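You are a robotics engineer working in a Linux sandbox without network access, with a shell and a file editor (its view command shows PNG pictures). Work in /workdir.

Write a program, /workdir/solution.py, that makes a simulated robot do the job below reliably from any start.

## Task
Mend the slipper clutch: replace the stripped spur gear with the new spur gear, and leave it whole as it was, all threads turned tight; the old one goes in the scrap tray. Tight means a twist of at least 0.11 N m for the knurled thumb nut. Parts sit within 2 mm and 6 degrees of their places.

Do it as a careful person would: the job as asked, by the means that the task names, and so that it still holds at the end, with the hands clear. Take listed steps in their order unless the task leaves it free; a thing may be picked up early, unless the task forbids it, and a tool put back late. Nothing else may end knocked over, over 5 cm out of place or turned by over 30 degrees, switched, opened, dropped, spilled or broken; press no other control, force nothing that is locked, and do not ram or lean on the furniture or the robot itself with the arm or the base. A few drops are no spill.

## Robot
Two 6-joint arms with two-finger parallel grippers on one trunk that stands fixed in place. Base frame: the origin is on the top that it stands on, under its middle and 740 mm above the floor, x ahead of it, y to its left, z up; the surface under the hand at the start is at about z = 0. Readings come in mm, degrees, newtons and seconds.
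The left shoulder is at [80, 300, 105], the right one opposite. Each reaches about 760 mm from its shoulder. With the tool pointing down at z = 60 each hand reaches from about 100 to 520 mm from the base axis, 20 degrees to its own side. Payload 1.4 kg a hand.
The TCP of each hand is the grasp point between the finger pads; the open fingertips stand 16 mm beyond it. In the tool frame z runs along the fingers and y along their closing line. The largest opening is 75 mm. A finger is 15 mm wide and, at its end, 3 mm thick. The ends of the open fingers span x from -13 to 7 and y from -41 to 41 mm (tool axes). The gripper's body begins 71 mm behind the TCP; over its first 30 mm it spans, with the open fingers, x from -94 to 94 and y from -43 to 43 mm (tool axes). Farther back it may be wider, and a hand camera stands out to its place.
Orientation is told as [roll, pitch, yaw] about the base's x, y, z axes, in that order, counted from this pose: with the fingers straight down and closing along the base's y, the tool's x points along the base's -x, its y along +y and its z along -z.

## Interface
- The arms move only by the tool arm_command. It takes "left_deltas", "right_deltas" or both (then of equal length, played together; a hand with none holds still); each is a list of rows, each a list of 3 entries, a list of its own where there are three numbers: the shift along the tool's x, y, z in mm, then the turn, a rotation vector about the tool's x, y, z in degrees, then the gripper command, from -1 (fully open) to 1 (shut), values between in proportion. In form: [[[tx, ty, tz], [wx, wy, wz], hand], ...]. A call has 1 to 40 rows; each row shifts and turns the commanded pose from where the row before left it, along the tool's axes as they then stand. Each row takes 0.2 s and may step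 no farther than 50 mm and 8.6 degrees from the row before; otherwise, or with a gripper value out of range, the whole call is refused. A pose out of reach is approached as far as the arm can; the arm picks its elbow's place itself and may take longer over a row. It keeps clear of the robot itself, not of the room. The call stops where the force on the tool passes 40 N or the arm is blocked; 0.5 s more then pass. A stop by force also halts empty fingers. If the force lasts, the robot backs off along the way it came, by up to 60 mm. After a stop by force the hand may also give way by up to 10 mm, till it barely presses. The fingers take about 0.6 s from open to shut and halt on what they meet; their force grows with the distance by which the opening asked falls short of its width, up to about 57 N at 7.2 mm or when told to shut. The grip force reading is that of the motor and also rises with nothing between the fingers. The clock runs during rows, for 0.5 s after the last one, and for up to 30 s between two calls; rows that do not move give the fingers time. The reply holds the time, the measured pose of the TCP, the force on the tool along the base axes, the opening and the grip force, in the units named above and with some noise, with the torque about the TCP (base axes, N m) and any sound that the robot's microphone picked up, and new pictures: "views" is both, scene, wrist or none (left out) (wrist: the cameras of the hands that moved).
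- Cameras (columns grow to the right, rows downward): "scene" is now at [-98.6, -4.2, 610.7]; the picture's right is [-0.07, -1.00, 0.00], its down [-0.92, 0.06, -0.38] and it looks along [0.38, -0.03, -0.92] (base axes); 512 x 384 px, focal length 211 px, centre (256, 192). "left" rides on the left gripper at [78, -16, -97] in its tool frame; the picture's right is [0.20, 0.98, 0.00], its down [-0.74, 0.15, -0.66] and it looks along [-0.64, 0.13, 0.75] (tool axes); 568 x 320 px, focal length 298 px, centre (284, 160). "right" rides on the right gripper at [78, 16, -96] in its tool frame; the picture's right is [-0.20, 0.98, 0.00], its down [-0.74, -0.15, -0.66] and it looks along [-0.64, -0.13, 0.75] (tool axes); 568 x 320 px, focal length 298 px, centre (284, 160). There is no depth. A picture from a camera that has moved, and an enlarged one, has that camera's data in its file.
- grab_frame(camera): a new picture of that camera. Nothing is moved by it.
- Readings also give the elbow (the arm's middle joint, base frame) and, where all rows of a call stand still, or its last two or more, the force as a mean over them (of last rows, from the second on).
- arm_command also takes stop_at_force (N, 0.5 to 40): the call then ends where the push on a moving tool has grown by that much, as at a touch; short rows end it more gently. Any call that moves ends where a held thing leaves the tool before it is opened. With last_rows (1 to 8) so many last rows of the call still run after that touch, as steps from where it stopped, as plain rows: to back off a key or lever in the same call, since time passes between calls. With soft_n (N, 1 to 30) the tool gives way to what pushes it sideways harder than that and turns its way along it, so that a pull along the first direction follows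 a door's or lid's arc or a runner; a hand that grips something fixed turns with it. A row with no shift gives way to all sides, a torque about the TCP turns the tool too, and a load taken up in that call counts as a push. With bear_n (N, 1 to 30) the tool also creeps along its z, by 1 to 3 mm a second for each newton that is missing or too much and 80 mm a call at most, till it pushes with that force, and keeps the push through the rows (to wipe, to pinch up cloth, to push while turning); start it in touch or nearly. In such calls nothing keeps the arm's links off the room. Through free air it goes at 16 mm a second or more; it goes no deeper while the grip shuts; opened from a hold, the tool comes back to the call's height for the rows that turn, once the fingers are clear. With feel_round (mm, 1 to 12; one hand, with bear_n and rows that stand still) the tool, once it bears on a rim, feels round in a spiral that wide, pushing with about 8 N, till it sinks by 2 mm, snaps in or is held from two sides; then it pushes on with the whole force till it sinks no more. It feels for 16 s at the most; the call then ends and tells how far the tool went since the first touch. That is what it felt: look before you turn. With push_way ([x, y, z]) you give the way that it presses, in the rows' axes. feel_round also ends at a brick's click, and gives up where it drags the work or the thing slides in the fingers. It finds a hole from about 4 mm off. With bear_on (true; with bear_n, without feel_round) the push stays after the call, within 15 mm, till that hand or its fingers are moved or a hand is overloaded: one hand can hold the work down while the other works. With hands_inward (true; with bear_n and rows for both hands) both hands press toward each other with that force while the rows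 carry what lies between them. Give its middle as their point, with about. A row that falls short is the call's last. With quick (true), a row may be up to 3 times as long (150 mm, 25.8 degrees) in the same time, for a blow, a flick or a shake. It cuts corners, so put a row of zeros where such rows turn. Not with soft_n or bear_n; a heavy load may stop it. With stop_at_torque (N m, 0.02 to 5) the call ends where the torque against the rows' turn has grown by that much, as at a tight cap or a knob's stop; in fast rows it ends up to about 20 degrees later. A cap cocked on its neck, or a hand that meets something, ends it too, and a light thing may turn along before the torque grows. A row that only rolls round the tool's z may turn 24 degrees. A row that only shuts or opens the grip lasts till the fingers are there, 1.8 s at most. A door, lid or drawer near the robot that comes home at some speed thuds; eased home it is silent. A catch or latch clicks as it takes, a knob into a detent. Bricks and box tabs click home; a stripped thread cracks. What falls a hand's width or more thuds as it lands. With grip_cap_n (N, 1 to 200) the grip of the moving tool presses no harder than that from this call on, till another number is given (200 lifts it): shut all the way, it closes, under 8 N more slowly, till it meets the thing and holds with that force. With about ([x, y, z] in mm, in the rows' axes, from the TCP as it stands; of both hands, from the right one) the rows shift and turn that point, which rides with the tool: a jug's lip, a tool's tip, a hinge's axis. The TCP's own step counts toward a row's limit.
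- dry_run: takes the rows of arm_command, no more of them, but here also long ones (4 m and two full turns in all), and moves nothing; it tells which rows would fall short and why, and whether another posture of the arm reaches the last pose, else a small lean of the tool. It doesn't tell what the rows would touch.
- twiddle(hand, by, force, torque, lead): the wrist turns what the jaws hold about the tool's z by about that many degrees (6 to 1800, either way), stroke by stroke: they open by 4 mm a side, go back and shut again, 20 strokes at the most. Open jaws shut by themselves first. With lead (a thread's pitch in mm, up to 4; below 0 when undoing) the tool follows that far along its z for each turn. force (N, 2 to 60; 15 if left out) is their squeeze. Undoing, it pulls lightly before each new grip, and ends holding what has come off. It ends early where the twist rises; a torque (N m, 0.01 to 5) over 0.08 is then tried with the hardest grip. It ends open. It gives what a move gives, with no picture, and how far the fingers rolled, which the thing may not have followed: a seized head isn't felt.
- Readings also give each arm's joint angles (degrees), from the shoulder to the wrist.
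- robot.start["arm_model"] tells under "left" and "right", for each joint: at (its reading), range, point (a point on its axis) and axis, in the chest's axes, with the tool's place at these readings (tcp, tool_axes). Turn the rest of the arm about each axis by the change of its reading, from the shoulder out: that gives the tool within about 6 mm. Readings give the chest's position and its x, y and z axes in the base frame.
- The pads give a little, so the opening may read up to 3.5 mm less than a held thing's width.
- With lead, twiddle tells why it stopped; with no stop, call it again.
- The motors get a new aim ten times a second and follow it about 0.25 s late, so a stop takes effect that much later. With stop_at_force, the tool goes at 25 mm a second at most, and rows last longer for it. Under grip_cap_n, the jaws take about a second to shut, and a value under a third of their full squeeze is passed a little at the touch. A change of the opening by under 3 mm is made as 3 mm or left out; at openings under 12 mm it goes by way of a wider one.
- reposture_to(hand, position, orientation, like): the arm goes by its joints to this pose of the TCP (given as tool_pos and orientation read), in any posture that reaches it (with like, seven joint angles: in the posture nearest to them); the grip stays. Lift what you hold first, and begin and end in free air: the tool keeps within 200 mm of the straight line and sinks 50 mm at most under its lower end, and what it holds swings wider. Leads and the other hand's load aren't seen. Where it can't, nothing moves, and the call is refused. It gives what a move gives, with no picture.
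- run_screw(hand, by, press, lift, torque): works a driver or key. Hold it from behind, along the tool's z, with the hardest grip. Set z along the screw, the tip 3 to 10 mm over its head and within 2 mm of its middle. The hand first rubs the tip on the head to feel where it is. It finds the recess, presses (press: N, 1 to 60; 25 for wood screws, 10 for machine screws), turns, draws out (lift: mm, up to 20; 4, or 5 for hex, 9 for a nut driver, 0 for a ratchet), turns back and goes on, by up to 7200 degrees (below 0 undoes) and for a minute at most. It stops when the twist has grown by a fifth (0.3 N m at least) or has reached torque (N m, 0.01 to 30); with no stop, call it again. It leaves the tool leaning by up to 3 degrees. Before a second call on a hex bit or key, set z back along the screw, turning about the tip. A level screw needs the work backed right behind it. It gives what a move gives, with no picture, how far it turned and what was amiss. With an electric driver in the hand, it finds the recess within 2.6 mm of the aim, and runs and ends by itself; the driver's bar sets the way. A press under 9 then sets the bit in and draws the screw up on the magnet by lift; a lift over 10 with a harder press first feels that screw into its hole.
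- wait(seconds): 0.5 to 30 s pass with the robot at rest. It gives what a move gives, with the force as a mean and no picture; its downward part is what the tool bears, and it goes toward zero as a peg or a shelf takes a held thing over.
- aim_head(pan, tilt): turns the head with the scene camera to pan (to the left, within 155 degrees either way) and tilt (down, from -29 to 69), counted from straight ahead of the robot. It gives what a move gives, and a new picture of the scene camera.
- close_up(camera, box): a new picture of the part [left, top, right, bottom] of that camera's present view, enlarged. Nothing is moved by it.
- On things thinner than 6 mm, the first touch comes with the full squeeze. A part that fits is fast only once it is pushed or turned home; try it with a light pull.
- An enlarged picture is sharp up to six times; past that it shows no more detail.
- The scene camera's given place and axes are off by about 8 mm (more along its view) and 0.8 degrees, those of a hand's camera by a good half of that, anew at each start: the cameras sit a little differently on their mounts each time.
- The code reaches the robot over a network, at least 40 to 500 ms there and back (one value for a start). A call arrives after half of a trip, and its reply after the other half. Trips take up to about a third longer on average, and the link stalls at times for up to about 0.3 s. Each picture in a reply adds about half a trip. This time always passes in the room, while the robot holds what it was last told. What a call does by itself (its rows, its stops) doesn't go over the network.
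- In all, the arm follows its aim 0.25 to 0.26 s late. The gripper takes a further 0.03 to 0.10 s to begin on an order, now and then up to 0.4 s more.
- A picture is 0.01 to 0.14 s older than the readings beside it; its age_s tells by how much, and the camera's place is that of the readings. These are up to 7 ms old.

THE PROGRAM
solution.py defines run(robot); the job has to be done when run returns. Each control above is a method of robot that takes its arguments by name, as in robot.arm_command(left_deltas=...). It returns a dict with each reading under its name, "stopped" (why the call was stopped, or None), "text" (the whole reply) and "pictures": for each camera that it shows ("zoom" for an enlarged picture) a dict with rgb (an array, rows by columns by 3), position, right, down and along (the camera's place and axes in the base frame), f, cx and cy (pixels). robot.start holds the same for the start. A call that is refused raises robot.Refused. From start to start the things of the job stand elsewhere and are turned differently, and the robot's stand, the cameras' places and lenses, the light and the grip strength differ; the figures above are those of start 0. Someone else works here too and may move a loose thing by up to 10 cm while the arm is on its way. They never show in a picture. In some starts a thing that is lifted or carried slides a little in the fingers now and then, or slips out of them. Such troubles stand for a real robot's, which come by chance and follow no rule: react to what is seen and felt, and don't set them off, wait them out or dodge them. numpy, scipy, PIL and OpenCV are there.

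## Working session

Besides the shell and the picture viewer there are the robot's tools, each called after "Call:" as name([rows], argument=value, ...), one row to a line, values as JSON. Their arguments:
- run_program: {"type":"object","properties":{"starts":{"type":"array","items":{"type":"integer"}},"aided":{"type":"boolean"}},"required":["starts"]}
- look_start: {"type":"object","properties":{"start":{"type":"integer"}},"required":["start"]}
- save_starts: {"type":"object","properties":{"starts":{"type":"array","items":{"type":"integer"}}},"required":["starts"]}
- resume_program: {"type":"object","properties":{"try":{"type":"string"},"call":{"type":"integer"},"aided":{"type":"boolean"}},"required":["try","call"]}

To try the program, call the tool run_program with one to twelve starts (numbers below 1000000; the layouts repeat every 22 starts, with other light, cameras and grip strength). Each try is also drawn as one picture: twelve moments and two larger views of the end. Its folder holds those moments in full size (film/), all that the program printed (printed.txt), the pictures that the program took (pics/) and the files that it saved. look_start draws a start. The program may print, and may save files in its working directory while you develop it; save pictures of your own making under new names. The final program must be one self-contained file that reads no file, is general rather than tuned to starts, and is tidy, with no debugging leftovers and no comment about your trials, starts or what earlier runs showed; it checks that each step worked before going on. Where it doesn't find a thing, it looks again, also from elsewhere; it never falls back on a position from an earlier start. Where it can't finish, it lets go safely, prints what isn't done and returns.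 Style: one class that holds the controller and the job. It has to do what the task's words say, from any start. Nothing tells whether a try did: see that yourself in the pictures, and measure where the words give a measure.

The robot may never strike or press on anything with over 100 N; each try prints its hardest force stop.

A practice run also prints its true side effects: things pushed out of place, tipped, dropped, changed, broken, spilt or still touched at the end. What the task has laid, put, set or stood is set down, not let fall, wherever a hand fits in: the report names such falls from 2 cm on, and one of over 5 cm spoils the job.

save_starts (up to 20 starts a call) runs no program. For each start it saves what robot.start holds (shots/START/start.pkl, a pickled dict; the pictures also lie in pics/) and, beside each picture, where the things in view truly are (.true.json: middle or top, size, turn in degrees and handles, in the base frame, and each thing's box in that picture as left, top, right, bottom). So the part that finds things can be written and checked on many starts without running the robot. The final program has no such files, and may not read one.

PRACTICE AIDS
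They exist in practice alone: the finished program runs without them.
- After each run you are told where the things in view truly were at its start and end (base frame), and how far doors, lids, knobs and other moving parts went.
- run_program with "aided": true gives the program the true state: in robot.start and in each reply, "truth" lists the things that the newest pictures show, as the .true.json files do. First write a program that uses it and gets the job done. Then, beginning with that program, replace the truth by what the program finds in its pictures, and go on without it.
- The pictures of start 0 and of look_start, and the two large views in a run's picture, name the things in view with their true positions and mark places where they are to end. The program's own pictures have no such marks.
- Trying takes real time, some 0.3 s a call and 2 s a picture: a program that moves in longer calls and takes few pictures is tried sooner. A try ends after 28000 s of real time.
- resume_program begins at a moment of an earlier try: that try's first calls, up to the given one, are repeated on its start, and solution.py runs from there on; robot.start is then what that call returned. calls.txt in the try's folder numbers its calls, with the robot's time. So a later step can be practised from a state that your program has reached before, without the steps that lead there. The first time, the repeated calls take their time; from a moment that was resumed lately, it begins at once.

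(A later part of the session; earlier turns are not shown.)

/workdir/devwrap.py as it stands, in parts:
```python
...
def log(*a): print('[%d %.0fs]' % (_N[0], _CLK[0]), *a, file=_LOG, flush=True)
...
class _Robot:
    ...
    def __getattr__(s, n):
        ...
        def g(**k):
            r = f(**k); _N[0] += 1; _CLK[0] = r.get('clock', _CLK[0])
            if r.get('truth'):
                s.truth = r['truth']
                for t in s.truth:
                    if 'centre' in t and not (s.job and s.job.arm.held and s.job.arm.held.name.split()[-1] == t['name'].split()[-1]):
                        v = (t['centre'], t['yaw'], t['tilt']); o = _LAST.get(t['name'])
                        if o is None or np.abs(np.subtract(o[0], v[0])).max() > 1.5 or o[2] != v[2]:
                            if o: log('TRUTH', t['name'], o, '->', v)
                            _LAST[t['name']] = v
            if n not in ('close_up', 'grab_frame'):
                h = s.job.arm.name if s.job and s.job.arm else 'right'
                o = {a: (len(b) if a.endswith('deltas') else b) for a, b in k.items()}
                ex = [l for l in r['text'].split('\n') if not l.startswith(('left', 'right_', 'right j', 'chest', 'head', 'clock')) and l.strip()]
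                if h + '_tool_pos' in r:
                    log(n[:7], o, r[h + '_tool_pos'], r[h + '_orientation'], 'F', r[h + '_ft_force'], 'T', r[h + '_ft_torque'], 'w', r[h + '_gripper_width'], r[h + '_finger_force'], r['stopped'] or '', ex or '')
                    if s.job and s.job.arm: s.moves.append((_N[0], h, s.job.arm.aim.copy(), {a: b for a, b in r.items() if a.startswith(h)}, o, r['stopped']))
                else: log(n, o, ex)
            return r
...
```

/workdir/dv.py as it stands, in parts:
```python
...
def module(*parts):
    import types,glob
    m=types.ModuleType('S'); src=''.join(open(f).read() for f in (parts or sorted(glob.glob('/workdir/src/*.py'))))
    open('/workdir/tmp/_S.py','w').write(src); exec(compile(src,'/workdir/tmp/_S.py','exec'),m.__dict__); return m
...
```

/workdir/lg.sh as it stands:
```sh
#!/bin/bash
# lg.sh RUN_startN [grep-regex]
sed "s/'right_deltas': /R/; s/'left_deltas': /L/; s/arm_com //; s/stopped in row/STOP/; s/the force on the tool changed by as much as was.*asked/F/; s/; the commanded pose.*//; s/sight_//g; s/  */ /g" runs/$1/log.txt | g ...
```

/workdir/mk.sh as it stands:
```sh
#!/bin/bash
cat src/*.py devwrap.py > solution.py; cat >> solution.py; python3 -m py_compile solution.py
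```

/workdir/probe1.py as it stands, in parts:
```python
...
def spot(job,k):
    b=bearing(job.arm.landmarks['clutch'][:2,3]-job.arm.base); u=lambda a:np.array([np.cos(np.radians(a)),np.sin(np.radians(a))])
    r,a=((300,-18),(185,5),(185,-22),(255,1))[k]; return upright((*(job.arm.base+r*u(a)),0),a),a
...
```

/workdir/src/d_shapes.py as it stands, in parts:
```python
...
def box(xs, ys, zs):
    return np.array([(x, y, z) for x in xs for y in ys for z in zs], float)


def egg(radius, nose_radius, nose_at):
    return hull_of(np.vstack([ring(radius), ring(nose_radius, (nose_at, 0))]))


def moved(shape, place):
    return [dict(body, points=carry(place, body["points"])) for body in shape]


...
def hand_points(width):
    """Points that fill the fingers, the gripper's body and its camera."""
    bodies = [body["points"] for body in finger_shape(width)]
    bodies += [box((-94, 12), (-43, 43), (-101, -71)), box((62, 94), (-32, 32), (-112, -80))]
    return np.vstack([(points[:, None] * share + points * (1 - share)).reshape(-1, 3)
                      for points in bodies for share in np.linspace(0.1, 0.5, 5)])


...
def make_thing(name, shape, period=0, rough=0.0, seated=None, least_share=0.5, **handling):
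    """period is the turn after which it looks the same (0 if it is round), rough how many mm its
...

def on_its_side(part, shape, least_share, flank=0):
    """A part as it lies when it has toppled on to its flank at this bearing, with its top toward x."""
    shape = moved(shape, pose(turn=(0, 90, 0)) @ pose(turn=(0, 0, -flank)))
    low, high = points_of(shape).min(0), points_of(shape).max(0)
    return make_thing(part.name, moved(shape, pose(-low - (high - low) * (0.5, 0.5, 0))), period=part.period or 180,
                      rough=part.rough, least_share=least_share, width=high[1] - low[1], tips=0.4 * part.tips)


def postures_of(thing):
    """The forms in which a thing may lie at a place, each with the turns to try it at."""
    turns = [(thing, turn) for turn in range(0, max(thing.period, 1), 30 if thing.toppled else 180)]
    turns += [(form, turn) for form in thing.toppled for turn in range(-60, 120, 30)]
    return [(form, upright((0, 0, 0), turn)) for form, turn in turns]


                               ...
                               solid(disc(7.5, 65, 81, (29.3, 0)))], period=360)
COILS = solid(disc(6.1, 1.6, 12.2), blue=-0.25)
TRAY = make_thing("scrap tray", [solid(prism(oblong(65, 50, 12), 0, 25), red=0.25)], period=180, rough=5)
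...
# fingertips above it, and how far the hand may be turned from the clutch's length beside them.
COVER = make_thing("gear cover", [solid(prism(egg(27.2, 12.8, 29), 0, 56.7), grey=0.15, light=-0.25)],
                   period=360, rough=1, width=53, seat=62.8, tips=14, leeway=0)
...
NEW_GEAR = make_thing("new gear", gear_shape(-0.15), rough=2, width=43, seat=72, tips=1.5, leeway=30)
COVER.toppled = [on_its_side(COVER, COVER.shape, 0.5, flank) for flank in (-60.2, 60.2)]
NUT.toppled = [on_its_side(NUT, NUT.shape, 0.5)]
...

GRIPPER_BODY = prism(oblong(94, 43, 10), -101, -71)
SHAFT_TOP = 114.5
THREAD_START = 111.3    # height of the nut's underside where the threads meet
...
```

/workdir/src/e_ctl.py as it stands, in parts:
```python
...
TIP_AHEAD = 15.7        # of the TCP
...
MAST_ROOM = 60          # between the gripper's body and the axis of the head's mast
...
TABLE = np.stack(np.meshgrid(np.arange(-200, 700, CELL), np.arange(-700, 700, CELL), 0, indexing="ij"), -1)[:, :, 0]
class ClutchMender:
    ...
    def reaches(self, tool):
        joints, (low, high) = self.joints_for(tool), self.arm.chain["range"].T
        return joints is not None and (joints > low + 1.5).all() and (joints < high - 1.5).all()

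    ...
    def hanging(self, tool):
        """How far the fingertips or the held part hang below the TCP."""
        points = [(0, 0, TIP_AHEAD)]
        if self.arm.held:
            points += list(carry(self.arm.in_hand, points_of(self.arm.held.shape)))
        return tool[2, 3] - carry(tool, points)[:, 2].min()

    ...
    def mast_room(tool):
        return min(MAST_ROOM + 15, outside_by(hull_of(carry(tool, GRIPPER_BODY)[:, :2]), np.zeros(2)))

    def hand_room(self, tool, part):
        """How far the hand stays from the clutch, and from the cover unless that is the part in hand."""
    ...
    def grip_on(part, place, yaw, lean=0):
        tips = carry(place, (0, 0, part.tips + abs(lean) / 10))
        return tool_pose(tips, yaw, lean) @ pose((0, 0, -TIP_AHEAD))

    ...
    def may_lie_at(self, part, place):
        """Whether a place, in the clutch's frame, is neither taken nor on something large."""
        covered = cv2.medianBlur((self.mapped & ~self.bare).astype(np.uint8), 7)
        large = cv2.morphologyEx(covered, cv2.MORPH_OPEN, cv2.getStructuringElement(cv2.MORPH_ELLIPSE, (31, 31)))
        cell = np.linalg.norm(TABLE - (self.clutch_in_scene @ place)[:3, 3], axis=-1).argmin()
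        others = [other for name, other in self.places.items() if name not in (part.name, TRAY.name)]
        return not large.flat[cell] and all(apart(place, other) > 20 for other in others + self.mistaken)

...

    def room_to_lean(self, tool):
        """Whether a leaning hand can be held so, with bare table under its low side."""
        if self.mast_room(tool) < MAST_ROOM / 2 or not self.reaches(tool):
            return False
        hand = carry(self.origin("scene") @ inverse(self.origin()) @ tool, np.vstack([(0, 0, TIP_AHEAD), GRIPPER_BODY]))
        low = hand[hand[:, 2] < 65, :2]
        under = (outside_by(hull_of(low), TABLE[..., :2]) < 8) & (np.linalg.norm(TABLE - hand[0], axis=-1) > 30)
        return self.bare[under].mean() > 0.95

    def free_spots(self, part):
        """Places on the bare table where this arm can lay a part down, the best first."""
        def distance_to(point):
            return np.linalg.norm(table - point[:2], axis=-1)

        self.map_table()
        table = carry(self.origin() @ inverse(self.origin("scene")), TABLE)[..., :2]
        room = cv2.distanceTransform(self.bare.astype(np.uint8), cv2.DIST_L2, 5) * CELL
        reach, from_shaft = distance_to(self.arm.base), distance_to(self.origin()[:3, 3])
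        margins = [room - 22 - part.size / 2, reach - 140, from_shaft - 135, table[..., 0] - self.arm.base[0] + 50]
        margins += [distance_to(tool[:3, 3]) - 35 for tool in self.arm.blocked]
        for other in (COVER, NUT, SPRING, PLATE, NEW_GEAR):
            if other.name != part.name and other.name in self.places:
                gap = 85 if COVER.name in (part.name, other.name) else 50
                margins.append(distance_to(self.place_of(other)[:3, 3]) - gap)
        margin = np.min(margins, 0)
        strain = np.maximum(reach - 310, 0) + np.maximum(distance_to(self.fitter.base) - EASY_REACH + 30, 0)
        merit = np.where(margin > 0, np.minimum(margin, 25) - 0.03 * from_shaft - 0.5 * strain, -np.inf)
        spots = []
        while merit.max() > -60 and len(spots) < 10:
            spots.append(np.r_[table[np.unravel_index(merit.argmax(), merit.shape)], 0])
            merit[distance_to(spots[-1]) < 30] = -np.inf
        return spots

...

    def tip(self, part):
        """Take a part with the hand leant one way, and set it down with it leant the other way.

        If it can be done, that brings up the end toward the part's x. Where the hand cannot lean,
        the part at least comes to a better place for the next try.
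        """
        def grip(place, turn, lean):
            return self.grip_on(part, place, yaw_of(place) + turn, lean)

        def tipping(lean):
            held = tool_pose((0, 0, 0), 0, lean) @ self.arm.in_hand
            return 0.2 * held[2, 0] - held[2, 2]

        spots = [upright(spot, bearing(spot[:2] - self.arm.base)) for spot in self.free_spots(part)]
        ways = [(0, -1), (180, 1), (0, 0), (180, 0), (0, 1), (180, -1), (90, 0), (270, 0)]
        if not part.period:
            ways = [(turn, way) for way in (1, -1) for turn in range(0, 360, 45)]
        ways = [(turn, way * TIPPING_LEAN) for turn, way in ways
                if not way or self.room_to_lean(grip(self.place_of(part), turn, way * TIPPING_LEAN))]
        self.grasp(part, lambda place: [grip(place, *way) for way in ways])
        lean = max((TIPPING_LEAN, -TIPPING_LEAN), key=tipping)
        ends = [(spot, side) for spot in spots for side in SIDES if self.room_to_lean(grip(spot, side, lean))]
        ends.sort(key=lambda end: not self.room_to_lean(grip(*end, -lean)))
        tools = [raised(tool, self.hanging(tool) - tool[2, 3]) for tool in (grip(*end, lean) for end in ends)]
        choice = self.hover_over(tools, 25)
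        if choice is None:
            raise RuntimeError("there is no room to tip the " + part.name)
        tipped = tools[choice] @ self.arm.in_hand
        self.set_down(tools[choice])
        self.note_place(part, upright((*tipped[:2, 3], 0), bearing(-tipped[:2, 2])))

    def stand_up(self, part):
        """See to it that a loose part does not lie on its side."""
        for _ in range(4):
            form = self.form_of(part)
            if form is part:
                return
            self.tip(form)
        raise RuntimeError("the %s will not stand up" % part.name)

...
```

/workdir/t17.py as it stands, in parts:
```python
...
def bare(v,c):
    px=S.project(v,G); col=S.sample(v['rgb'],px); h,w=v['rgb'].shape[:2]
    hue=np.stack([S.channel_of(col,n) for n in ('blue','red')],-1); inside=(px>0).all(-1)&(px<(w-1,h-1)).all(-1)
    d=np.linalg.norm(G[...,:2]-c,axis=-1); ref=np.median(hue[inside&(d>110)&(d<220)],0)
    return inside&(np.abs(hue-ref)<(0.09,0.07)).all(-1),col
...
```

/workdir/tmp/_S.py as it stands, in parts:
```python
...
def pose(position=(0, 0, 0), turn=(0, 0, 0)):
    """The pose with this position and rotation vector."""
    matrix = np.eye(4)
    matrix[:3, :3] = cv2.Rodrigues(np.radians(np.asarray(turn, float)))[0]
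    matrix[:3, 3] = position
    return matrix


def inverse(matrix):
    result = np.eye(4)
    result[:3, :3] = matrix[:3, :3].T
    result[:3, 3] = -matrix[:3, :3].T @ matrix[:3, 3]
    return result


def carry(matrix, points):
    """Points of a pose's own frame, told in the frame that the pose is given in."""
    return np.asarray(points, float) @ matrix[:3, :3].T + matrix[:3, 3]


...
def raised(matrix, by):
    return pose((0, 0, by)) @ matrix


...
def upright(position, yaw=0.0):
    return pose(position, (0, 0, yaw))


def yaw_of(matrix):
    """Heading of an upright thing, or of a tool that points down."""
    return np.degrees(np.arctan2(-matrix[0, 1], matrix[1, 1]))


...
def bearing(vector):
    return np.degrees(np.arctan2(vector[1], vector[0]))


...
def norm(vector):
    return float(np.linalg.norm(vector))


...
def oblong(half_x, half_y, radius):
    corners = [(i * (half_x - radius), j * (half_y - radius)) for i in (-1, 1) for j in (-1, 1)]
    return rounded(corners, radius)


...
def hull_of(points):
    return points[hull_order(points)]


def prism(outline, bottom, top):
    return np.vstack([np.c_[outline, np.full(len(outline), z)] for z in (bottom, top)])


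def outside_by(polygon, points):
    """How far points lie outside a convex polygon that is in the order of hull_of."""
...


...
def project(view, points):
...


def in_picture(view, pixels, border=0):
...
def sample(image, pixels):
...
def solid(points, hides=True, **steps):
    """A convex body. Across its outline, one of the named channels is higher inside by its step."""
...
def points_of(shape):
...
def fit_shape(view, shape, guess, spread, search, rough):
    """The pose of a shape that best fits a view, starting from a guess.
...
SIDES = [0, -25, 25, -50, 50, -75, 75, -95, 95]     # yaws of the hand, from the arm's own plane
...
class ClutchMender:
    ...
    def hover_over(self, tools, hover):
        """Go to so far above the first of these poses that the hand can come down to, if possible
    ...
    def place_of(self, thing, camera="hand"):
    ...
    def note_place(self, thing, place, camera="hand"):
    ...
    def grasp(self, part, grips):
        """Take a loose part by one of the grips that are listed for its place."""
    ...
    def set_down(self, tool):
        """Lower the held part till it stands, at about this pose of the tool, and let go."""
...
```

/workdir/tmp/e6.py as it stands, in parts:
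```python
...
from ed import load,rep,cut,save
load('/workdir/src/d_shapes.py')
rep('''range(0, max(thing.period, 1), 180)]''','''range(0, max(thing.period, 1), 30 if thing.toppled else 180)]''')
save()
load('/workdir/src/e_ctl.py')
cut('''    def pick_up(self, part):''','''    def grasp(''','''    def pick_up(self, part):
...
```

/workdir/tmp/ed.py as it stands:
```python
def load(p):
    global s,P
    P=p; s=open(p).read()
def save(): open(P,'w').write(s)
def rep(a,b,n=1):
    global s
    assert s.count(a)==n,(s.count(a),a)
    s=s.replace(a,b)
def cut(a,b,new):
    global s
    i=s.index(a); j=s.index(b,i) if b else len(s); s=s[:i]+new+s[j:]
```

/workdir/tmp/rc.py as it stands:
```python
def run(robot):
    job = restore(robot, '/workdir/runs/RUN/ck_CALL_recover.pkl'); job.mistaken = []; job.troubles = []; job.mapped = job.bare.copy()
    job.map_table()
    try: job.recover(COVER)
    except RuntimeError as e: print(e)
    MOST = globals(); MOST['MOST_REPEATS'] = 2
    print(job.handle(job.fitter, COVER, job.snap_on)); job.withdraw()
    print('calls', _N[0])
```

```bash
cd /workdir && mkdir -p old/src_046 && cp src/*.py old/src_046/ && cat > tmp/e.py <<'E'
import ed
ed.load('/workdir/src/d_shapes.py')
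ed.rep("grey=0.15, light=-0.25)],","grey=0.08, light=-0.15)],")
ed.cut('def on_its_side','def postures_of','''def on_its_side(part, shape, least_share, flank=0):
    """A part as it lies on its flank at this bearing: its top toward x, its origin where it is gripped."""
    shape = moved(shape, pose(turn=(0, 90, 0)) @ pose(turn=(0, 0, -flank)))
    low, high = points_of(shape).min(0), points_of(shape).max(0)
    origin = np.array([max((low[0] + high[0]) / 2, high[0] - 16), (low[1] + high[1]) / 2, low[2]])
    return make_thing(part.name, moved(shape, pose(-origin)), period=part.period or 180, rough=part.rough,
                      least_share=least_share, width=high[1] - low[1], tips=0.4 * part.tips)


''')
ed.rep('''GRIPPER_BODY = prism(oblong(94, 43, 10), -101, -71)
''','''GRIPPER_BODY = prism(oblong(94, 43, 10), -101, -71)
''')
ed.rep('''box((62, 94), (-32, 32), (-112, -80))]''','''box((62, 94), (-32, 32), (-112, -80)),
               box((-80, -8), (-36, 36), (-220, -101))]''')
ed.rep('''"""Points that fill the fingers, the gripper's body and its camera."""''','''"""Points that fill the fingers, the gripper's body, its camera and the wrist."""''')
ed.save()
ed.load('/workdir/src/e_ctl.py')
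ed.rep('''        cell = np.linalg.norm(TABLE - (self.clutch_in_scene @ place)[:3, 3], axis=-1).argmin()
''','''        spot = (self.clutch_in_scene @ place)[:3, 3]
        on_large = large.flat[np.linalg.norm(TABLE - spot, axis=-1).argmin()] or norm(spot[:2]) < MAST_ROOM
''')
ed.rep("return not large.flat[cell] and all","return not on_large and all")
ed.cut('    def room_to_lean','    def free_spots','''    def room_to_lean(self, tool, part):
        """Whether a leaning hand can be held so, with bare table under its low side."""
        if self.mast_room(tool) < MAST_ROOM / 2 or not self.reaches(tool) or self.hand_room(tool, part) < 0:
            return False
        hand = carry(self.origin("scene") @ inverse(self.origin()) @ tool, np.vstack([(0, 0, TIP_AHEAD), GRIPPER_BODY]))
        low = hand[hand[:, 2] < 60, :2]
        if len(low) < 4:
            return True
        under = (outside_by(hull_of(low), TABLE[..., :2]) < 8) & (np.linalg.norm(TABLE - hand[0], axis=-1) > 45)
        return self.bare[under].mean() > 0.97

''')
ed.cut('    def tip(','    def stand_up','''    def tip(self, part):
        """Take a part with the hand leant one way, and set it down with it leant the other way.

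        If it can be done, that brings up the end toward the part's x. Where the hand cannot lean,
        the part at least comes to a better place for the next try.
        """
        def grip(place, turn, lean):
            return self.grip_on(part, place, yaw_of(place) + turn, lean)

        def resting(place, turn, lean):
            tool = grip(place, turn, lean)
            return raised(tool, self.hanging(tool) - tool[2, 3])

        def tipping(lean):
            tool = resting(np.eye(4), 0, lean)
            clear, held = carry(tool, GRIPPER_BODY)[:, 2].min() > 10, tool @ self.arm.in_hand
            return clear, 0.2 * held[2, 0] - held[2, 2]

        spots = [upright(spot, bearing(spot[:2] - self.arm.base)) for spot in self.free_spots(part)]
        ways = [(turn, lean) for lean in TIPPING_LEANS for turn in range(0, 360, 180 if part.period else 45)
                for lean in (lean * np.sign(turn - 90 or 1), -lean * np.sign(turn - 90 or 1))]
        XXX
''')
ed.save()
E
echo
```

```text
(no output)
```

```bash
cd /workdir && python3 - <<'E'
s=open('tmp/e.py').read()
i=s.index("        spots = [upright(spot, bearing"); j=s.index("''')",i)
s=s[:i]+'''        spots = [upright(spot, bearing(spot[:2] - self.arm.base)) for spot in self.free_spots(part)]
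        spots.sort(key=lambda spot: norm(spot[:2, 3]) < 3 * MAST_ROOM)
        ways = TIPPING_GRIPS if part.period else [(turn, lean) for lean in (37, -37) for turn in range(0, 360, 45)]
        ways = [way for way in ways if not way[1] or self.room_to_lean(grip(self.place_of(part), *way), part)]
        self.grasp(part, lambda place: [grip(place, *way) for way in ways])
        leans = sorted(range(-55, 56, 6), key=tipping, reverse=True)[:2]
        tools = [resting(spot, side, lean) for lean in leans for spot in spots for side in SIDES]
        tools = [tool for tool in tools if self.room_to_lean(tool, part)]
        choice = self.hover_over(tools, 25)
        if choice is None:
            raise RuntimeError("there is no room to tip the " + part.name)
        tipped = tools[choice] @ self.arm.in_hand
        self.set_down(tools[choice])
        self.note_place(part, upright((*tipped[:2, 3], 0), bearing(-tipped[:2, 2])))

'''+s[j:]
s=s.replace("ed.cut('    def room_to_lean'","""ed.rep('TIPPING_LEAN = 37\\n','TIPPING_GRIPS = [(0, -37), (180, 37), (0, -15), (180, 15), (0, 37), (180, -37),     # turn and lean\\n                 (0, 0), (180, 0), (90, 0), (270, 0)]\\n')
ed.cut('    def room_to_lean'""")
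open('tmp/e.py','w').write(s)
E
cd tmp && python3 e.py && cd .. && python3 - <<'E'
import re
s=open('/workdir/devwrap.py').read()
s=s.replace("else: log(n, o, ex)","else: log(n, o, ex or r['text'][:330].replace('\\n', ' | '))")
open('/workdir/devwrap.py','w').write(s)
E
sed 's/RUN/036_start62/; s/CALL/57/' tmp/rc.py | ./mk.sh
```

```text
(no output)
```

Call:
resume_program(try="runs/036_start62", call=57, aided=true)

```text
start 62: the program ran to its end; ended at 367 s after 162 calls; force stops 0; side effects: none; picture: runs/047_start62/film.png
truly, at the start (base frame, mm): new spur gear middle [318.0, 243.0, 24.0], turned -155.0 degrees; gear cover middle [182.0, -2.0, 92.0], turned -135.0 degrees; scrap tray top [7.0, -148.0, 4.0], turned -135.0 degrees; peg block middle [271.0, 221.0, 13.0], turned -155.0 degrees; leaflet middle [453.0, -72.0, 133.0], turned -132.0 degrees; duct tape middle [99.0, -587.0, 24.0], turned -135.0 degrees
truly, at the end (base frame, mm): new spur gear middle [318.0, 243.0, 24.0], turned -155.0 degrees; slipper plate middle [187.0, 4.0, 86.0], turned -135.0 degrees; slipper spring middle [187.0, 4.0, 99.0], turned -135.0 degrees; knurled thumb nut middle [187.0, 4.0, 111.0], turned -135.0 degrees; gear cover middle [182.0, -2.0, 92.0], turned -135.0 degrees; stripped spur gear middle [187.0, 4.0, 76.0], turned -135.0 degrees; scrap tray top [7.0, -148.0, 4.0], turned -135.0 degrees; peg block middle [271.0, 221.0, 13.0], turned -155.0 degrees; leaflet middle [453.0, -72.0, 133.0], turned -132.0 degrees; duct tape middle [99.0, -587.0, 24.0], turned -135.0 degrees
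the gear cover is not where it seemed to be
Trying again: the gear cover is out of reach
True
calls 219
```

```bash
cd /workdir; W=230 ./lg.sh 047_start62 '>>>|!!!|<<<|TRUTH|dry_run|grip_cap|heard' | grep -v 'every row is' | grep -v map_table | head -70
```

```text
[58 96s] >>> recover gear cover
[59 98s] >>> seek_again gear cover
[61 100s] >>> seek gear cover
[71 100s] <<< seek [ 198.38 58.29 5.89 -0. -0. -135.5 ]
[71 100s] >>> stand_up gear cover
[71 100s] >>> form_of gear cover
[81 130s] !!! form_of the gear cover is not where it seemed to be
[81 130s] !!! stand_up the gear cover is not where it seemed to be
[81 130s] !!! recover the gear cover is not where it seemed to be
[81 130s] >>> handle left gear cover
[81 130s] >>> pick_up gear cover
[82 135s] !!! pick_up the gear cover is out of reach
[82 135s] >>> recover gear cover
[83 137s] >>> seek_again gear cover
[85 141s] >>> seek gear cover
[92 141s] <<< seek None
[94 156s] >>> seek gear cover
[97 156s] <<< seek [ 217.63 187.11 8.58 -0. -0. -155.61]
[97 156s] >>> stand_up gear cover
[97 156s] >>> form_of gear cover
[107 178s] <<< form_of (360, np.float64(65.16495445401054))
[107 178s] >>> tip gear cover
[110 187s] dry_run {L24} left hand would fall short: row 23, 24 (row 23: the arm would meet the robot's body; short by 62.0 mm and 0.0 degrees; no clear posture reaches the last pose from here; it does with the tool turned by [11.
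[111 187s] dry_run {L24} left hand would fall short: row 23, 24 (row 23: the arm would meet the robot's body; short by 62.0 mm and 0.0 degrees; no clear posture reaches the last pose from here; it does with the tool turned by [11.
[112 187s] dry_run {L26} left hand would fall short: row 15, 16, 25, 26 (row 15: joint 4 at its end (1 is at the shoulder); short by 4.0 mm and 14.0 degrees; no clear posture reaches the last pose from here; it does with the tool 
[115 193s] >>> seek_again gear cover
[117 199s] >>> seek gear cover
[124 199s] <<< seek [350.54 155.15 3.74 -0. -0. -99.14]
[125 199s] dry_run {L20} left hand would fall short: row 16, 17, 18, 19 (row 16: joint 4 at its end (1 is at the shoulder); short by 3.0 mm and 7.0 degrees; another posture of the arm reaches the last pose)
[126 199s] dry_run {L20} left hand would fall short: row 16, 17, 18, 19 (row 16: joint 4 at its end (1 is at the shoulder); short by 3.0 mm and 7.0 degrees; another posture of the arm reaches the last pose)
[127 199s] dry_run {L22} left hand would fall short: row 18, 19, 20, 21 (row 18: joint 4 at its end (1 is at the shoulder); short by 3.0 mm and 7.0 degrees; another posture of the arm reaches the last pose)
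[138 228s] {L6, 'grip_cap_n': 40} [349.9, 157.6, 24.0] [-1.0, 16.2, -95.1] F [-0.3, 0.2, 0.9] T [0.01, 0.0, -0.03] w 63.2 35.8 
[141 230s] dry_run {L20} left hand would fall short: row 13, 14, 20 (row 13: joint 4 at its end (1 is at the shoulder); short by 1.0 mm and 10.0 degrees; no clear posture reaches the last pose from here; it does with the tool turn
[142 230s] dry_run {L20} left hand would fall short: row 13, 20 (row 13: joint 4 at its end (1 is at the shoulder); short by 4.0 mm and 12.0 degrees; no clear posture reaches the last pose from here; it does with the tool turned b
[143 230s] dry_run {L21} left hand would fall short: row 14, 21 (row 14: joint 4 at its end (1 is at the shoulder); short by 13.0 mm and 12.0 degrees; no clear posture reaches the last pose from here; it does with the tool turned 
[144 230s] dry_run {L34} left hand would fall short: row 34 (row 34: the arm would meet the robot's body; short by 10.0 mm and 0.0 degrees; no clear posture reaches the last pose from here; it does with the tool turned by [11.0, 5
[145 230s] dry_run {L20} left hand would fall short: row 13, 20 (row 13: joint 4 at its end (1 is at the shoulder); short by 1.0 mm and 3.0 degrees; no clear posture reaches the last pose from here; it does with the tool turned by
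[146 230s] dry_run {L21} left hand would fall short: row 14, 21 (row 14: joint 4 at its end (1 is at the shoulder); short by 3.0 mm and 3.0 degrees; no clear posture reaches the last pose from here; it does with the tool turned by
[147 230s] dry_run {L20} left hand would fall short: row 13, 20 (row 13: joint 4 at its end (1 is at the shoulder); short by 1.0 mm and 10.0 degrees; no clear posture reaches the last pose from here; it does with the tool turned b
[148 230s] dry_run {L21} left hand would fall short: row 14, 21 (row 14: joint 4 at its end (1 is at the shoulder); short by 5.0 mm and 12.0 degrees; no clear posture reaches the last pose from here; it does with the tool turned b
[149 230s] dry_run {L22} left hand would fall short: row 15, 22 (row 15: joint 4 at its end (1 is at the shoulder); short by 13.0 mm and 12.0 degrees; no clear posture reaches the last pose from here; it does with the tool turned 
[150 230s] dry_run {L34} left hand would fall short: row 25, 34 (row 25: joint 4 at its end (1 is at the shoulder); short by 2.0 mm and 6.0 degrees; no clear posture reaches the last pose from here; it does with the tool turned by
[151 230s] dry_run {L20} left hand would fall short: row 13, 20 (row 13: joint 4 at its end (1 is at the shoulder); short by 4.0 mm and 10.0 degrees; no clear posture reaches the last pose from here; it does with the tool turned b
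[152 230s] dry_run {L21} left hand would fall short: row 14, 21 (row 14: joint 4 at its end (1 is at the shoulder); short by 14.0 mm and 12.0 degrees; no clear posture reaches the last pose from here; it does with the tool turned 
[153 230s] dry_run {L34} left hand would fall short: row 25, 34 (row 25: joint 4 at its end (1 is at the shoulder); short by 2.0 mm and 6.0 degrees; no clear posture reaches the last pose from here; it does with the tool turned by
[154 230s] dry_run {L20} left hand would fall short: row 13, 20 (row 13: joint 4 at its end (1 is at the shoulder); short by 4.0 mm and 10.0 degrees; no clear posture reaches the last pose from here; it does with the tool turned b
[155 230s] dry_run {L21} left hand would fall short: row 14, 21 (row 14: joint 4 at its end (1 is at the shoulder); short by 12.0 mm and 11.0 degrees; no clear posture reaches the last pose from here; it does with the tool turned 
[161 275s] TRUTH gear cover ([353.0, 166.0, 23.0], -8.0, 90) -> ([101.0, 114.0, 29.0], -78.0, 0)
[162 277s] >>> form_of gear cover
[173 293s] <<< form_of (360, 53)
[173 293s] >>> pick_up gear cover
[185 317s] TRUTH gear cover ([101.0, 114.0, 29.0], -78.0, 0) -> ([103.0, 114.0, 29.0], -78.0, 0)
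[185 317s] {L6, 'grip_cap_n': 40} [103.5, 127.9, 30.2] [0.5, 1.9, -73.9] F [-0.4, 0.1, 0.6] T [-0.01, 0.0, -0.01] w 52.8 35.3 
[187 318s] >>> snap_on gear cover
[205 342s] >>> lower_onto_shaft
[207 345s] <<< lower_onto_shaft [-0.04 -0.68 65.05 -0.02 -0.07 0.02]
[208 346s] {L2, 'grip_cap_n': 200} [190.8, 12.3, 94.5] [-0.3, 2.3, -131.4] F [-1.6, 1.8, 1.6] T [-0.11, 0.05, 0.0] w 52.5 58.9 
[211 352s] {L4} [190.5, 13.1, 91.4] [0.1, 2.0, -131.4] F [0.6, -3.5, 15.6] T [0.44, 0.99, 0.14] w 52.5 59.3 ['heard: snap']
[213 355s] TRUTH gear cover ([103.0, 114.0, 29.0], -78.0, 0) -> ([182.0, -2.0, 92.0], -135.0, 0)
[215 356s] >>> on_shaft gear cover
[216 356s] <<< on_shaft [ 0.14 -0.13 62.67 -0.18 -0.36 -0.35]
```

```bash
cd /workdir && ./lg.sh 047_start62 'f[0-9]+ .*share 0.[5-9]|f[0-9]+ .*share 1|<<< seek|form_of gear' | cut -c1-60,100-150 | head -70
```

```text
[63 100s] f032 seek<seek_again share 0.58 moved [12.16 -9.185 82.2]
[66 100s] f080 seek<seek_again share 0.64 moved [12.13 12.65 7.1 -135.5]
[66 100s] f086 seek<seek_again share 0.67 moved [12.4 17.64 5.9 -135.5]
[71 100s] <<< seek [ 198.38 58.29 5.89 -0. -0. -135.5 ]
[71 100s] >>> form_of gear cover
[92 141s] <<< seek None
[96 156s] f320 seek<seek_again share 0.53 moved [13.62 -1.79.8 -155.6]
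[96 156s] f326 seek<seek_again share 0.57 moved [ 8.01 -4.48 8.6 -155.6]
[97 156s] <<< seek [ 217.63 187.11 8.58 -0. -0. -155.61]
[97 156s] >>> form_of gear cover
[107 178s] f395 form_of<stand_up share 0.65 moved [ -2.01 -28 204.3 6.4 -155.4]
[107 178s] f396 form_of<stand_up share 0.58 moved [10.6 2.228. 4.9 -155.5]
[107 178s] f397 form_of<stand_up share 0.69 moved [ 5.68 9.7.8 1.2 -155.4]
[107 178s] f398 form_of<stand_up share 0.67 moved [-11.88 -1.2 6.3 -155.3]
[107 178s] f399 form_of<stand_up share 0.60 moved [10.6 2.14.9 4.7 -155.5]
[107 178s] f400 form_of<stand_up share 0.70 moved [ 5.65 9.6.8 1. -155.4]
[107 178s] f401 form_of<stand_up share 0.64 moved [-15.28 0.204.3 6.5 -155.2]
[107 178s] f402 form_of<stand_up share 0.58 moved [10.66 2.198. 4.9 -155.5]
[107 178s] f403 form_of<stand_up share 0.70 moved [ 5.69 9.76.8 1.2 -155.4]
[119 199s] f430 seek<seek_again share 0.76 moved [ 0.01 -1.03.7 -99.1]
[120 199s] f432 seek<seek_again share 0.67 moved [ 3.6 -1.63 4.1 -155.7]
[122 199s] f434 seek<seek_again share 0.70 moved [-14.66 -1..8 4. -155.6]
[124 199s] <<< seek [350.54 155.15 3.74 -0. -0. -99.14]
[130 214s] f436 home_in share 0.70 moved [ 0.55 6.11 -2.57 -. ]
[130 214s] f437 home_in share 0.69 moved [ 0.55 6.11 -2.58 -. ]
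[136 224s] f438 grasp share 0.97 moved [ 1.78 -0.87 -1.67 -0.4]
[140 230s] f439 held<grasp share 0.94 moved [ 1.69 0.28 -0.40.1]
[140 230s] f440 held<grasp share 0.93 moved [ 1.99 0.35 -1.20.1]
[162 277s] >>> form_of gear cover
[173 293s] f442 form_of<stand_up share 0.50 moved [-51.78 -5.4 -0.5 -125.6]
[173 293s] f443 form_of<stand_up share 0.54 moved [-50.58 -6.9 0.1 -130. ]
[173 293s] f444 form_of<stand_up share 0.50 moved [ 88.51 -1.2 0.2 -102.7]
[173 293s] f445 form_of<stand_up share 0.99 moved [-48.95 23120.4 -1.4 -77.1]
[173 293s] f446 form_of<stand_up share 0.88 moved [ 0.13 -0.. -1.2 -77. ]
[173 293s] f447 form_of<stand_up share 0.82 moved [-31.78 4120.6 -0.7 -78. ]
[173 293s] f448 form_of<stand_up share 0.99 moved [ 0.28 0.2.2 -1.5 -77. ]
[173 293s] f449 form_of<stand_up share 0.88 moved [ 0.05 -0.. -1.2 -77. ]
[173 293s] f451 form_of<stand_up share 0.99 moved [ -7.54 48120.3 -1.3 -76.7]
[173 293s] f452 form_of<stand_up share 0.88 moved [ 0.18 -0.0. -1.1 -77. ]
[173 293s] f454 form_of<stand_up share 0.58 moved [20.14 47.0.4 -1.4 -22.7]
[173 293s] f456 form_of<stand_up share 0.56 moved [41.9 31.9 0.3 17.2]
[173 293s] f459 form_of<stand_up share 0.61 moved [52.17 6.4 0.4 44.4]
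[173 293s] f466 form_of<stand_up share 0.67 moved [ 31.69 -4.6 -1.3 111.3]
[173 293s] f469 form_of<stand_up share 0.67 moved [ 6.17 -520.1 -1.7 130.5]
[173 293s] f472 form_of<stand_up share 0.50 moved [-20.18 -4 120.3 -0.9 154.4]
[177 303s] f513 home_in share 0.98 moved [-0.04 0.64 -0.14 --77.1]
[183 312s] f514 grasp share 0.92 moved [-0.17 -1.14 0.87 0.4 ]
[187 318s] f515 held<grasp share 0.93 moved [-0.61 0.66 0.77.5]
[187 318s] f516 held<grasp share 0.93 moved [-1.16 0.53 1.22.4]
[190 325s] f517 clutch share 0.91 moved [ 1.67 -0.63 -0.29 034.8]
[191 325s] f518 held<bring_over_shaft share 0.91 moved [-0.51 -0.1 28.5 0.1]
[191 325s] f519 held<bring_over_shaft share 0.91 moved [-0.72 -0.2 28.2 0.4]
[198 334s] f520 clutch share 0.88 moved [ 0.83 -0.12 0.04 0.1]
[199 334s] f521 held<snap_on share 0.81 moved [-0.2 -0.07 0. 0.3]
[199 334s] f522 held<snap_on share 0.81 moved [-0.3 -0.07 0. 0.4]
[201 337s] f523 clutch share 0.92 moved [-0.02 0.1 0.05 0.04
[202 337s] f524 held<snap_on share 0.97 moved [ 0.21 0.11 0.0.4]
[202 337s] f525 held<snap_on share 0.97 moved [ 0.21 0.14 0. 0.8]
[215 356s] f526 clutch share 0.95 moved [ 0.95 0.18 0.12 -0.3]
[216 356s] f527 on_shaft<let_go_on_shaft share 0.97 moved [-[ 192.3 4.2 62.7 -135.5]
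```

```bash
cd /workdir && cat > tmp/t.py <<'E'
import sys,glob,re; sys.path.insert(0,'/workdir')
import dv,numpy as np
np.set_printoptions(precision=2,suppress=True,linewidth=200)
S=dv.module()
for d in ['044_start62','045_start66','047_start62']:
    best={}
    for l in open('/workdir/runs/'+d+'/log.txt'):
        m=re.match(r'\[(\d+) .*\] (f\d+) (seek\S*|form_of\S*|home_in|grasp) share (\S+)',l)
        if not m or float(m.group(4))<0.55: continue
        D,v=dv.load(S,'/workdir/runs/'+d+'/'+m.group(2)+'.pkl')
        if len(D['shape'])>1: continue
        k=v['n']
        if k not in best or D['share']>best[k][0]['share']: best[k]=(D,v,m.group(2),m.group(3))
    for k,(D,v,f,who) in list(best.items())[:22]:
        out=[]
        for st in (dict(grey=0.08,light=-0.15),dict(grey=0.15,light=-0.25),dict(light=-0.15),dict(light=-0.25)):
            out.append(S.fit_shape(v,[dict(D['shape'][0],steps=st)],D['guess'],D['spread'],D['search'],D['rough'])[1])
        px=S.project(v,S.carry(D['place'],S.points_of(D['shape']))); inner=(px+px.mean(0))/2; inner=inner[S.in_picture(v,inner)]
        c=np.median(S.sample(v['rgb'],inner),0) if len(inner) else np.zeros(3)
        print(d[:3],f,who[:7],'lying' if abs(np.ptp(S.points_of(D['shape'])[:,2])-56.7)>0.1 else 'up   ',D['place'][:3,3].round(0),np.array(out),c.round(0))
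E
python3 tmp/t.py
```

```text
044 f032 seek<se lying [343. 166.   4.] [0.59 0.59 0.51 0.5 ] [64. 62. 59.]
044 f174 form_of lying [356. 165.  -0.] [0.73 0.73 0.67 0.56] [63. 63. 60.]
044 f179 form_of lying [360. 167.   1.] [0.63 0.63 0.6  0.63] [64. 64. 61.]
044 f188 home_in lying [358. 164.  -3.] [0.77 0.7  0.71 0.64] [53. 53. 49.]
044 f191 grasp lying [358. 162.  -3.] [0.72 0.62 0.65 0.62] [39. 38. 34.]
044 f251 form_of lying [ 91. 111.   1.] [0.77 0.74 0.74 0.74] [62. 62. 60.]
044 f252 form_of lying [ 92. 109.  -2.] [0.93 0.81 0.93 0.72] [60. 60. 57.]
044 f253 form_of lying [ 91. 110.   0.] [0.86 0.83 0.85 0.82] [55. 53. 47.]
044 f266 home_in lying [ 91. 110.  -2.] [0.73 0.69 0.73 0.58] [46. 47. 45.]
044 f269 grasp lying [ 89. 109.  -0.] [0.87 0.84 0.82 0.8 ] [51. 50. 45.]
044 f336 form_of lying [307. 108.   0.] [0.77 0.77 0.72 0.72] [67. 67. 64.]
044 f332 form_of lying [307. 107.  -3.] [0.77 0.76 0.78 0.77] [69. 69. 67.]
044 f331 form_of lying [308. 107.  -4.] [0.93 0.93 0.93 0.93] [72. 71. 68.]
044 f344 home_in lying [306. 106.  -4.] [0.79 0.78 0.82 0.68] [76. 76. 73.]
044 f346 grasp lying [307. 106.  -2.] [0.87 0.82 0.78 0.65] [58. 57. 54.]
044 f406 form_of lying [ 88. 110.   0.] [0.78 0.72 0.82 0.72] [64. 65. 62.]
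044 f407 form_of lying [ 89. 108.  -2.] [0.94 0.93 0.94 0.87] [65. 64. 62.]
044 f411 form_of lying [ 87. 109.   0.] [0.89 0.86 0.85 0.85] [56. 53. 49.]
044 f421 home_in lying [ 89. 109.  -2.] [0.73 0.74 0.74 0.61] [48. 48. 46.]
044 f424 grasp lying [ 86. 109.  -0.] [0.9  0.84 0.83 0.81] [50. 49. 43.]
044 f445 seek<se lying [373. 133.  -4.] [0.91 0.91 0.69 0.59] [68. 67. 64.]
044 f470 seek<se lying [369. 134.  -0.] [0.87 0.75 0.75 0.63] [65. 64. 61.]
045 f252 seek<se lying [ -9. -38.  -8.] [0.52 0.63 0.67 0.63] [46. 48. 47.]
045 f297 seek<se lying [-30. 196.   2.] [0.74 0.57 0.73 0.48] [47. 51. 53.]
045 f345 seek<se lying [-31. 193.   0.] [0.74 0.66 0.7  0.66] [51. 56. 58.]
045 f395 form_of lying [-32. 194.  -3.] [0.88 0.82 0.71 0.75] [53. 58. 60.]
045 f402 form_of lying [-31. 194.  -2.] [0.98 0.71 0.75 0.45] [52. 57. 59.]
045 f397 form_of lying [-30. 194.  -2.] [0.97 0.79 0.97 0.79] [48. 52. 54.]
045 f428 home_in lying [-32. 194.  -1.] [0.75 0.68 0.75 0.68] [46. 51. 53.]
045 f430 grasp lying [-32. 194.   0.] [0.76 0.65 0.76 0.65] [32. 34. 33.]
045 f479 form_of lying [ 59. 116.  -1.] [0.86 0.7  0.86 0.56] [53. 57. 58.]
045 f474 form_of lying [ 58. 119.   1.] [0.72 0.72 0.78 0.59] [60. 66. 68.]
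045 f475 form_of lying [ 57. 120.  -1.] [0.71 0.61 0.59 0.59] [55. 60. 63.]
045 f506 home_in lying [ 52. 118.  -4.] [0.93 0.92 0.93 0.77] [51. 56. 57.]
045 f507 grasp lying [ 53. 118.  -2.] [0.98 0.96 0.98 0.9 ] [53. 58. 60.]
045 f537 form_of up    [225. 205.  -3.] [1. 1. 1. 1.] [61. 67. 69.]
045 f538 form_of up    [225. 206.  -4.] [0.83 0.69 0.82 0.68] [54. 60. 62.]
045 f539 form_of up    [225. 207.  -4.] [0.93 0.93 0.93 0.93] [61. 67. 69.]
045 f583 home_in up    [223. 207.  -5.] [0.78 0.79 0.81 0.77] [65. 71. 74.]
045 f584 grasp up    [222. 207.  -4.] [0.65 0.76 0.65 0.76] [48. 53. 55.]
045 f590 seek<se up    [ 70. 121.  -2.] [1.   0.83 0.98 0.78] [49. 53. 56.]
045 f614 form_of up    [ 68. 120.  -3.] [1.   1.   1.   0.92] [54. 59. 61.]
045 f645 form_of up    [ 70. 121.  -2.] [0.57 0.91 0.96 0.83] [55. 60. 62.]
045 f622 form_of up    [ 70. 122.  -3.] [0.92 0.9  0.92 0.82] [49. 54. 57.]
047 f032 seek<se lying [344. 178.   3.] [0.58 0.58 0.5  0.5 ] [65. 64. 60.]
047 f086 seek<se lying [198.  58.   6.] [0.67 0.23 0.66 0.22] [55. 72. 86.]
047 f326 seek<se lying [218. 187.   9.] [0.57 0.53 0.25 0.24] [147. 146. 138.]
047 f398 form_of lying [223. 204.   6.] [0.67 0.65 0.06 0.04] [144. 142. 134.]
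047 f399 form_of lying [214. 198.   5.] [0.6  0.58 0.1  0.  ] [152. 150. 142.]
047 f400 form_of lying [213. 187.   1.] [0.7  0.67 0.42 0.41] [153. 151. 143.]
047 f430 seek<se lying [351. 155.   4.] [0.76 0.71 0.74 0.69] [60. 60. 57.]
047 f432 seek<se lying [210. 196.   4.] [0.67 0.51 0.33 0.06] [135. 134. 125.]
047 f434 seek<se lying [210. 196.   4.] [0.7  0.55 0.41 0.06] [146. 143. 135.]
047 f436 home_in lying [357. 154.   1.] [0.7  0.67 0.78 0.55] [62. 62. 59.]
047 f438 grasp lying [355. 152.  -0.] [0.97 0.92 0.88 0.8 ] [56. 56. 54.]
047 f445 form_of up    [107. 120.  -1.] [0.99 0.91 0.99 0.88] [59. 58. 56.]
047 f446 form_of up    [106. 120.  -1.] [0.88 0.87 0.88 0.87] [55. 56. 53.]
047 f447 form_of up    [107. 121.  -1.] [0.82 0.8  0.82 0.8 ] [63. 63. 61.]
047 f513 home_in up    [107. 120.  -1.] [0.98 0.87 0.99 0.87] [63. 62. 60.]
047 f514 grasp up    [106. 120.  -1.] [0.92 0.69 0.75 0.23] [48. 49. 47.]
```

```bash
cd /workdir && cat > tmp/e.py <<'E'
import ed
ed.load('/workdir/src/d_shapes.py')
ed.rep('''COILS = solid(''','''HOOD = prism(egg(27.2, 12.8, 29), 0, 56.7)
COILS = solid(''')
ed.rep('''COVER = make_thing("gear cover", [solid(prism(egg(27.2, 12.8, 29), 0, 56.7), grey=0.08, light=-0.15)],
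                   period=360, rough=1, width=53, seat=62.8, tips=14, leeway=0)''','''COVER = make_thing("gear cover", [solid(HOOD, grey=0.08, light=-0.15)], period=360, rough=1,
                   width=53, seat=62.8, tips=14, leeway=0)''')
ed.rep("on_its_side(COVER, COVER.shape, 0.5, flank)","on_its_side(COVER, [solid(HOOD, light=-0.15, blue=-0.1)], 0.5, flank)")
ed.save()
E
(cd tmp && python3 e.py); sed 's/RUN/036_start77/; s/CALL/46/' tmp/rc.py | ./mk.sh
```

```text
(no output)
```

Call:
resume_program(try="runs/036_start77", call=46, aided=true)

```text
start 77: the program ran to its end; ended at 565 s after 336 calls; force stops 0; side effects: none; picture: runs/048_start77/film.png
truly, at the start (base frame, mm): new spur gear middle [298.0, 213.0, 24.0], turned -172.0 degrees; gear cover middle [182.0, -2.0, 92.0], turned -135.0 degrees; scrap tray top [7.0, -148.0, 4.0], turned -135.0 degrees; peg block middle [246.0, 206.0, 13.0], turned -172.0 degrees; leaflet middle [424.0, -103.0, 133.0], turned -116.0 degrees; scrap tray middle [7.0, -148.0, 13.0], turned -135.0 degrees; duct tape middle [99.0, -587.0, 24.0], turned -135.0 degrees
truly, at the end (base frame, mm): new spur gear middle [298.0, 213.0, 24.0], turned -172.0 degrees; slipper plate middle [187.0, 4.0, 86.0], turned -135.0 degrees; knurled thumb nut middle [187.0, 4.0, 111.0], turned -135.0 degrees; gear cover middle [331.0, 64.0, 29.0], turned -115.0 degrees; stripped spur gear middle [187.0, 4.0, 76.0], turned -135.0 degrees; scrap tray top [7.0, -148.0, 4.0], turned -135.0 degrees; peg block middle [246.0, 206.0, 13.0], turned -172.0 degrees; leaflet middle [424.0, -103.0, 133.0], turned -116.0 degrees; scrap tray middle [7.0, -148.0, 13.0], turned -135.0 degrees; duct tape middle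 [99.0, -587.0, 24.0], turned -135.0 degrees
Trying again: the gear cover lay the wrong way round
Trying again: the gear cover found no footing
Trying again: the cover met the nut, and has been turned over
Trying again: the cover met the nut, and has been turned over
Giving up: the cover met the nut, and has been turned over
False
calls 382
```

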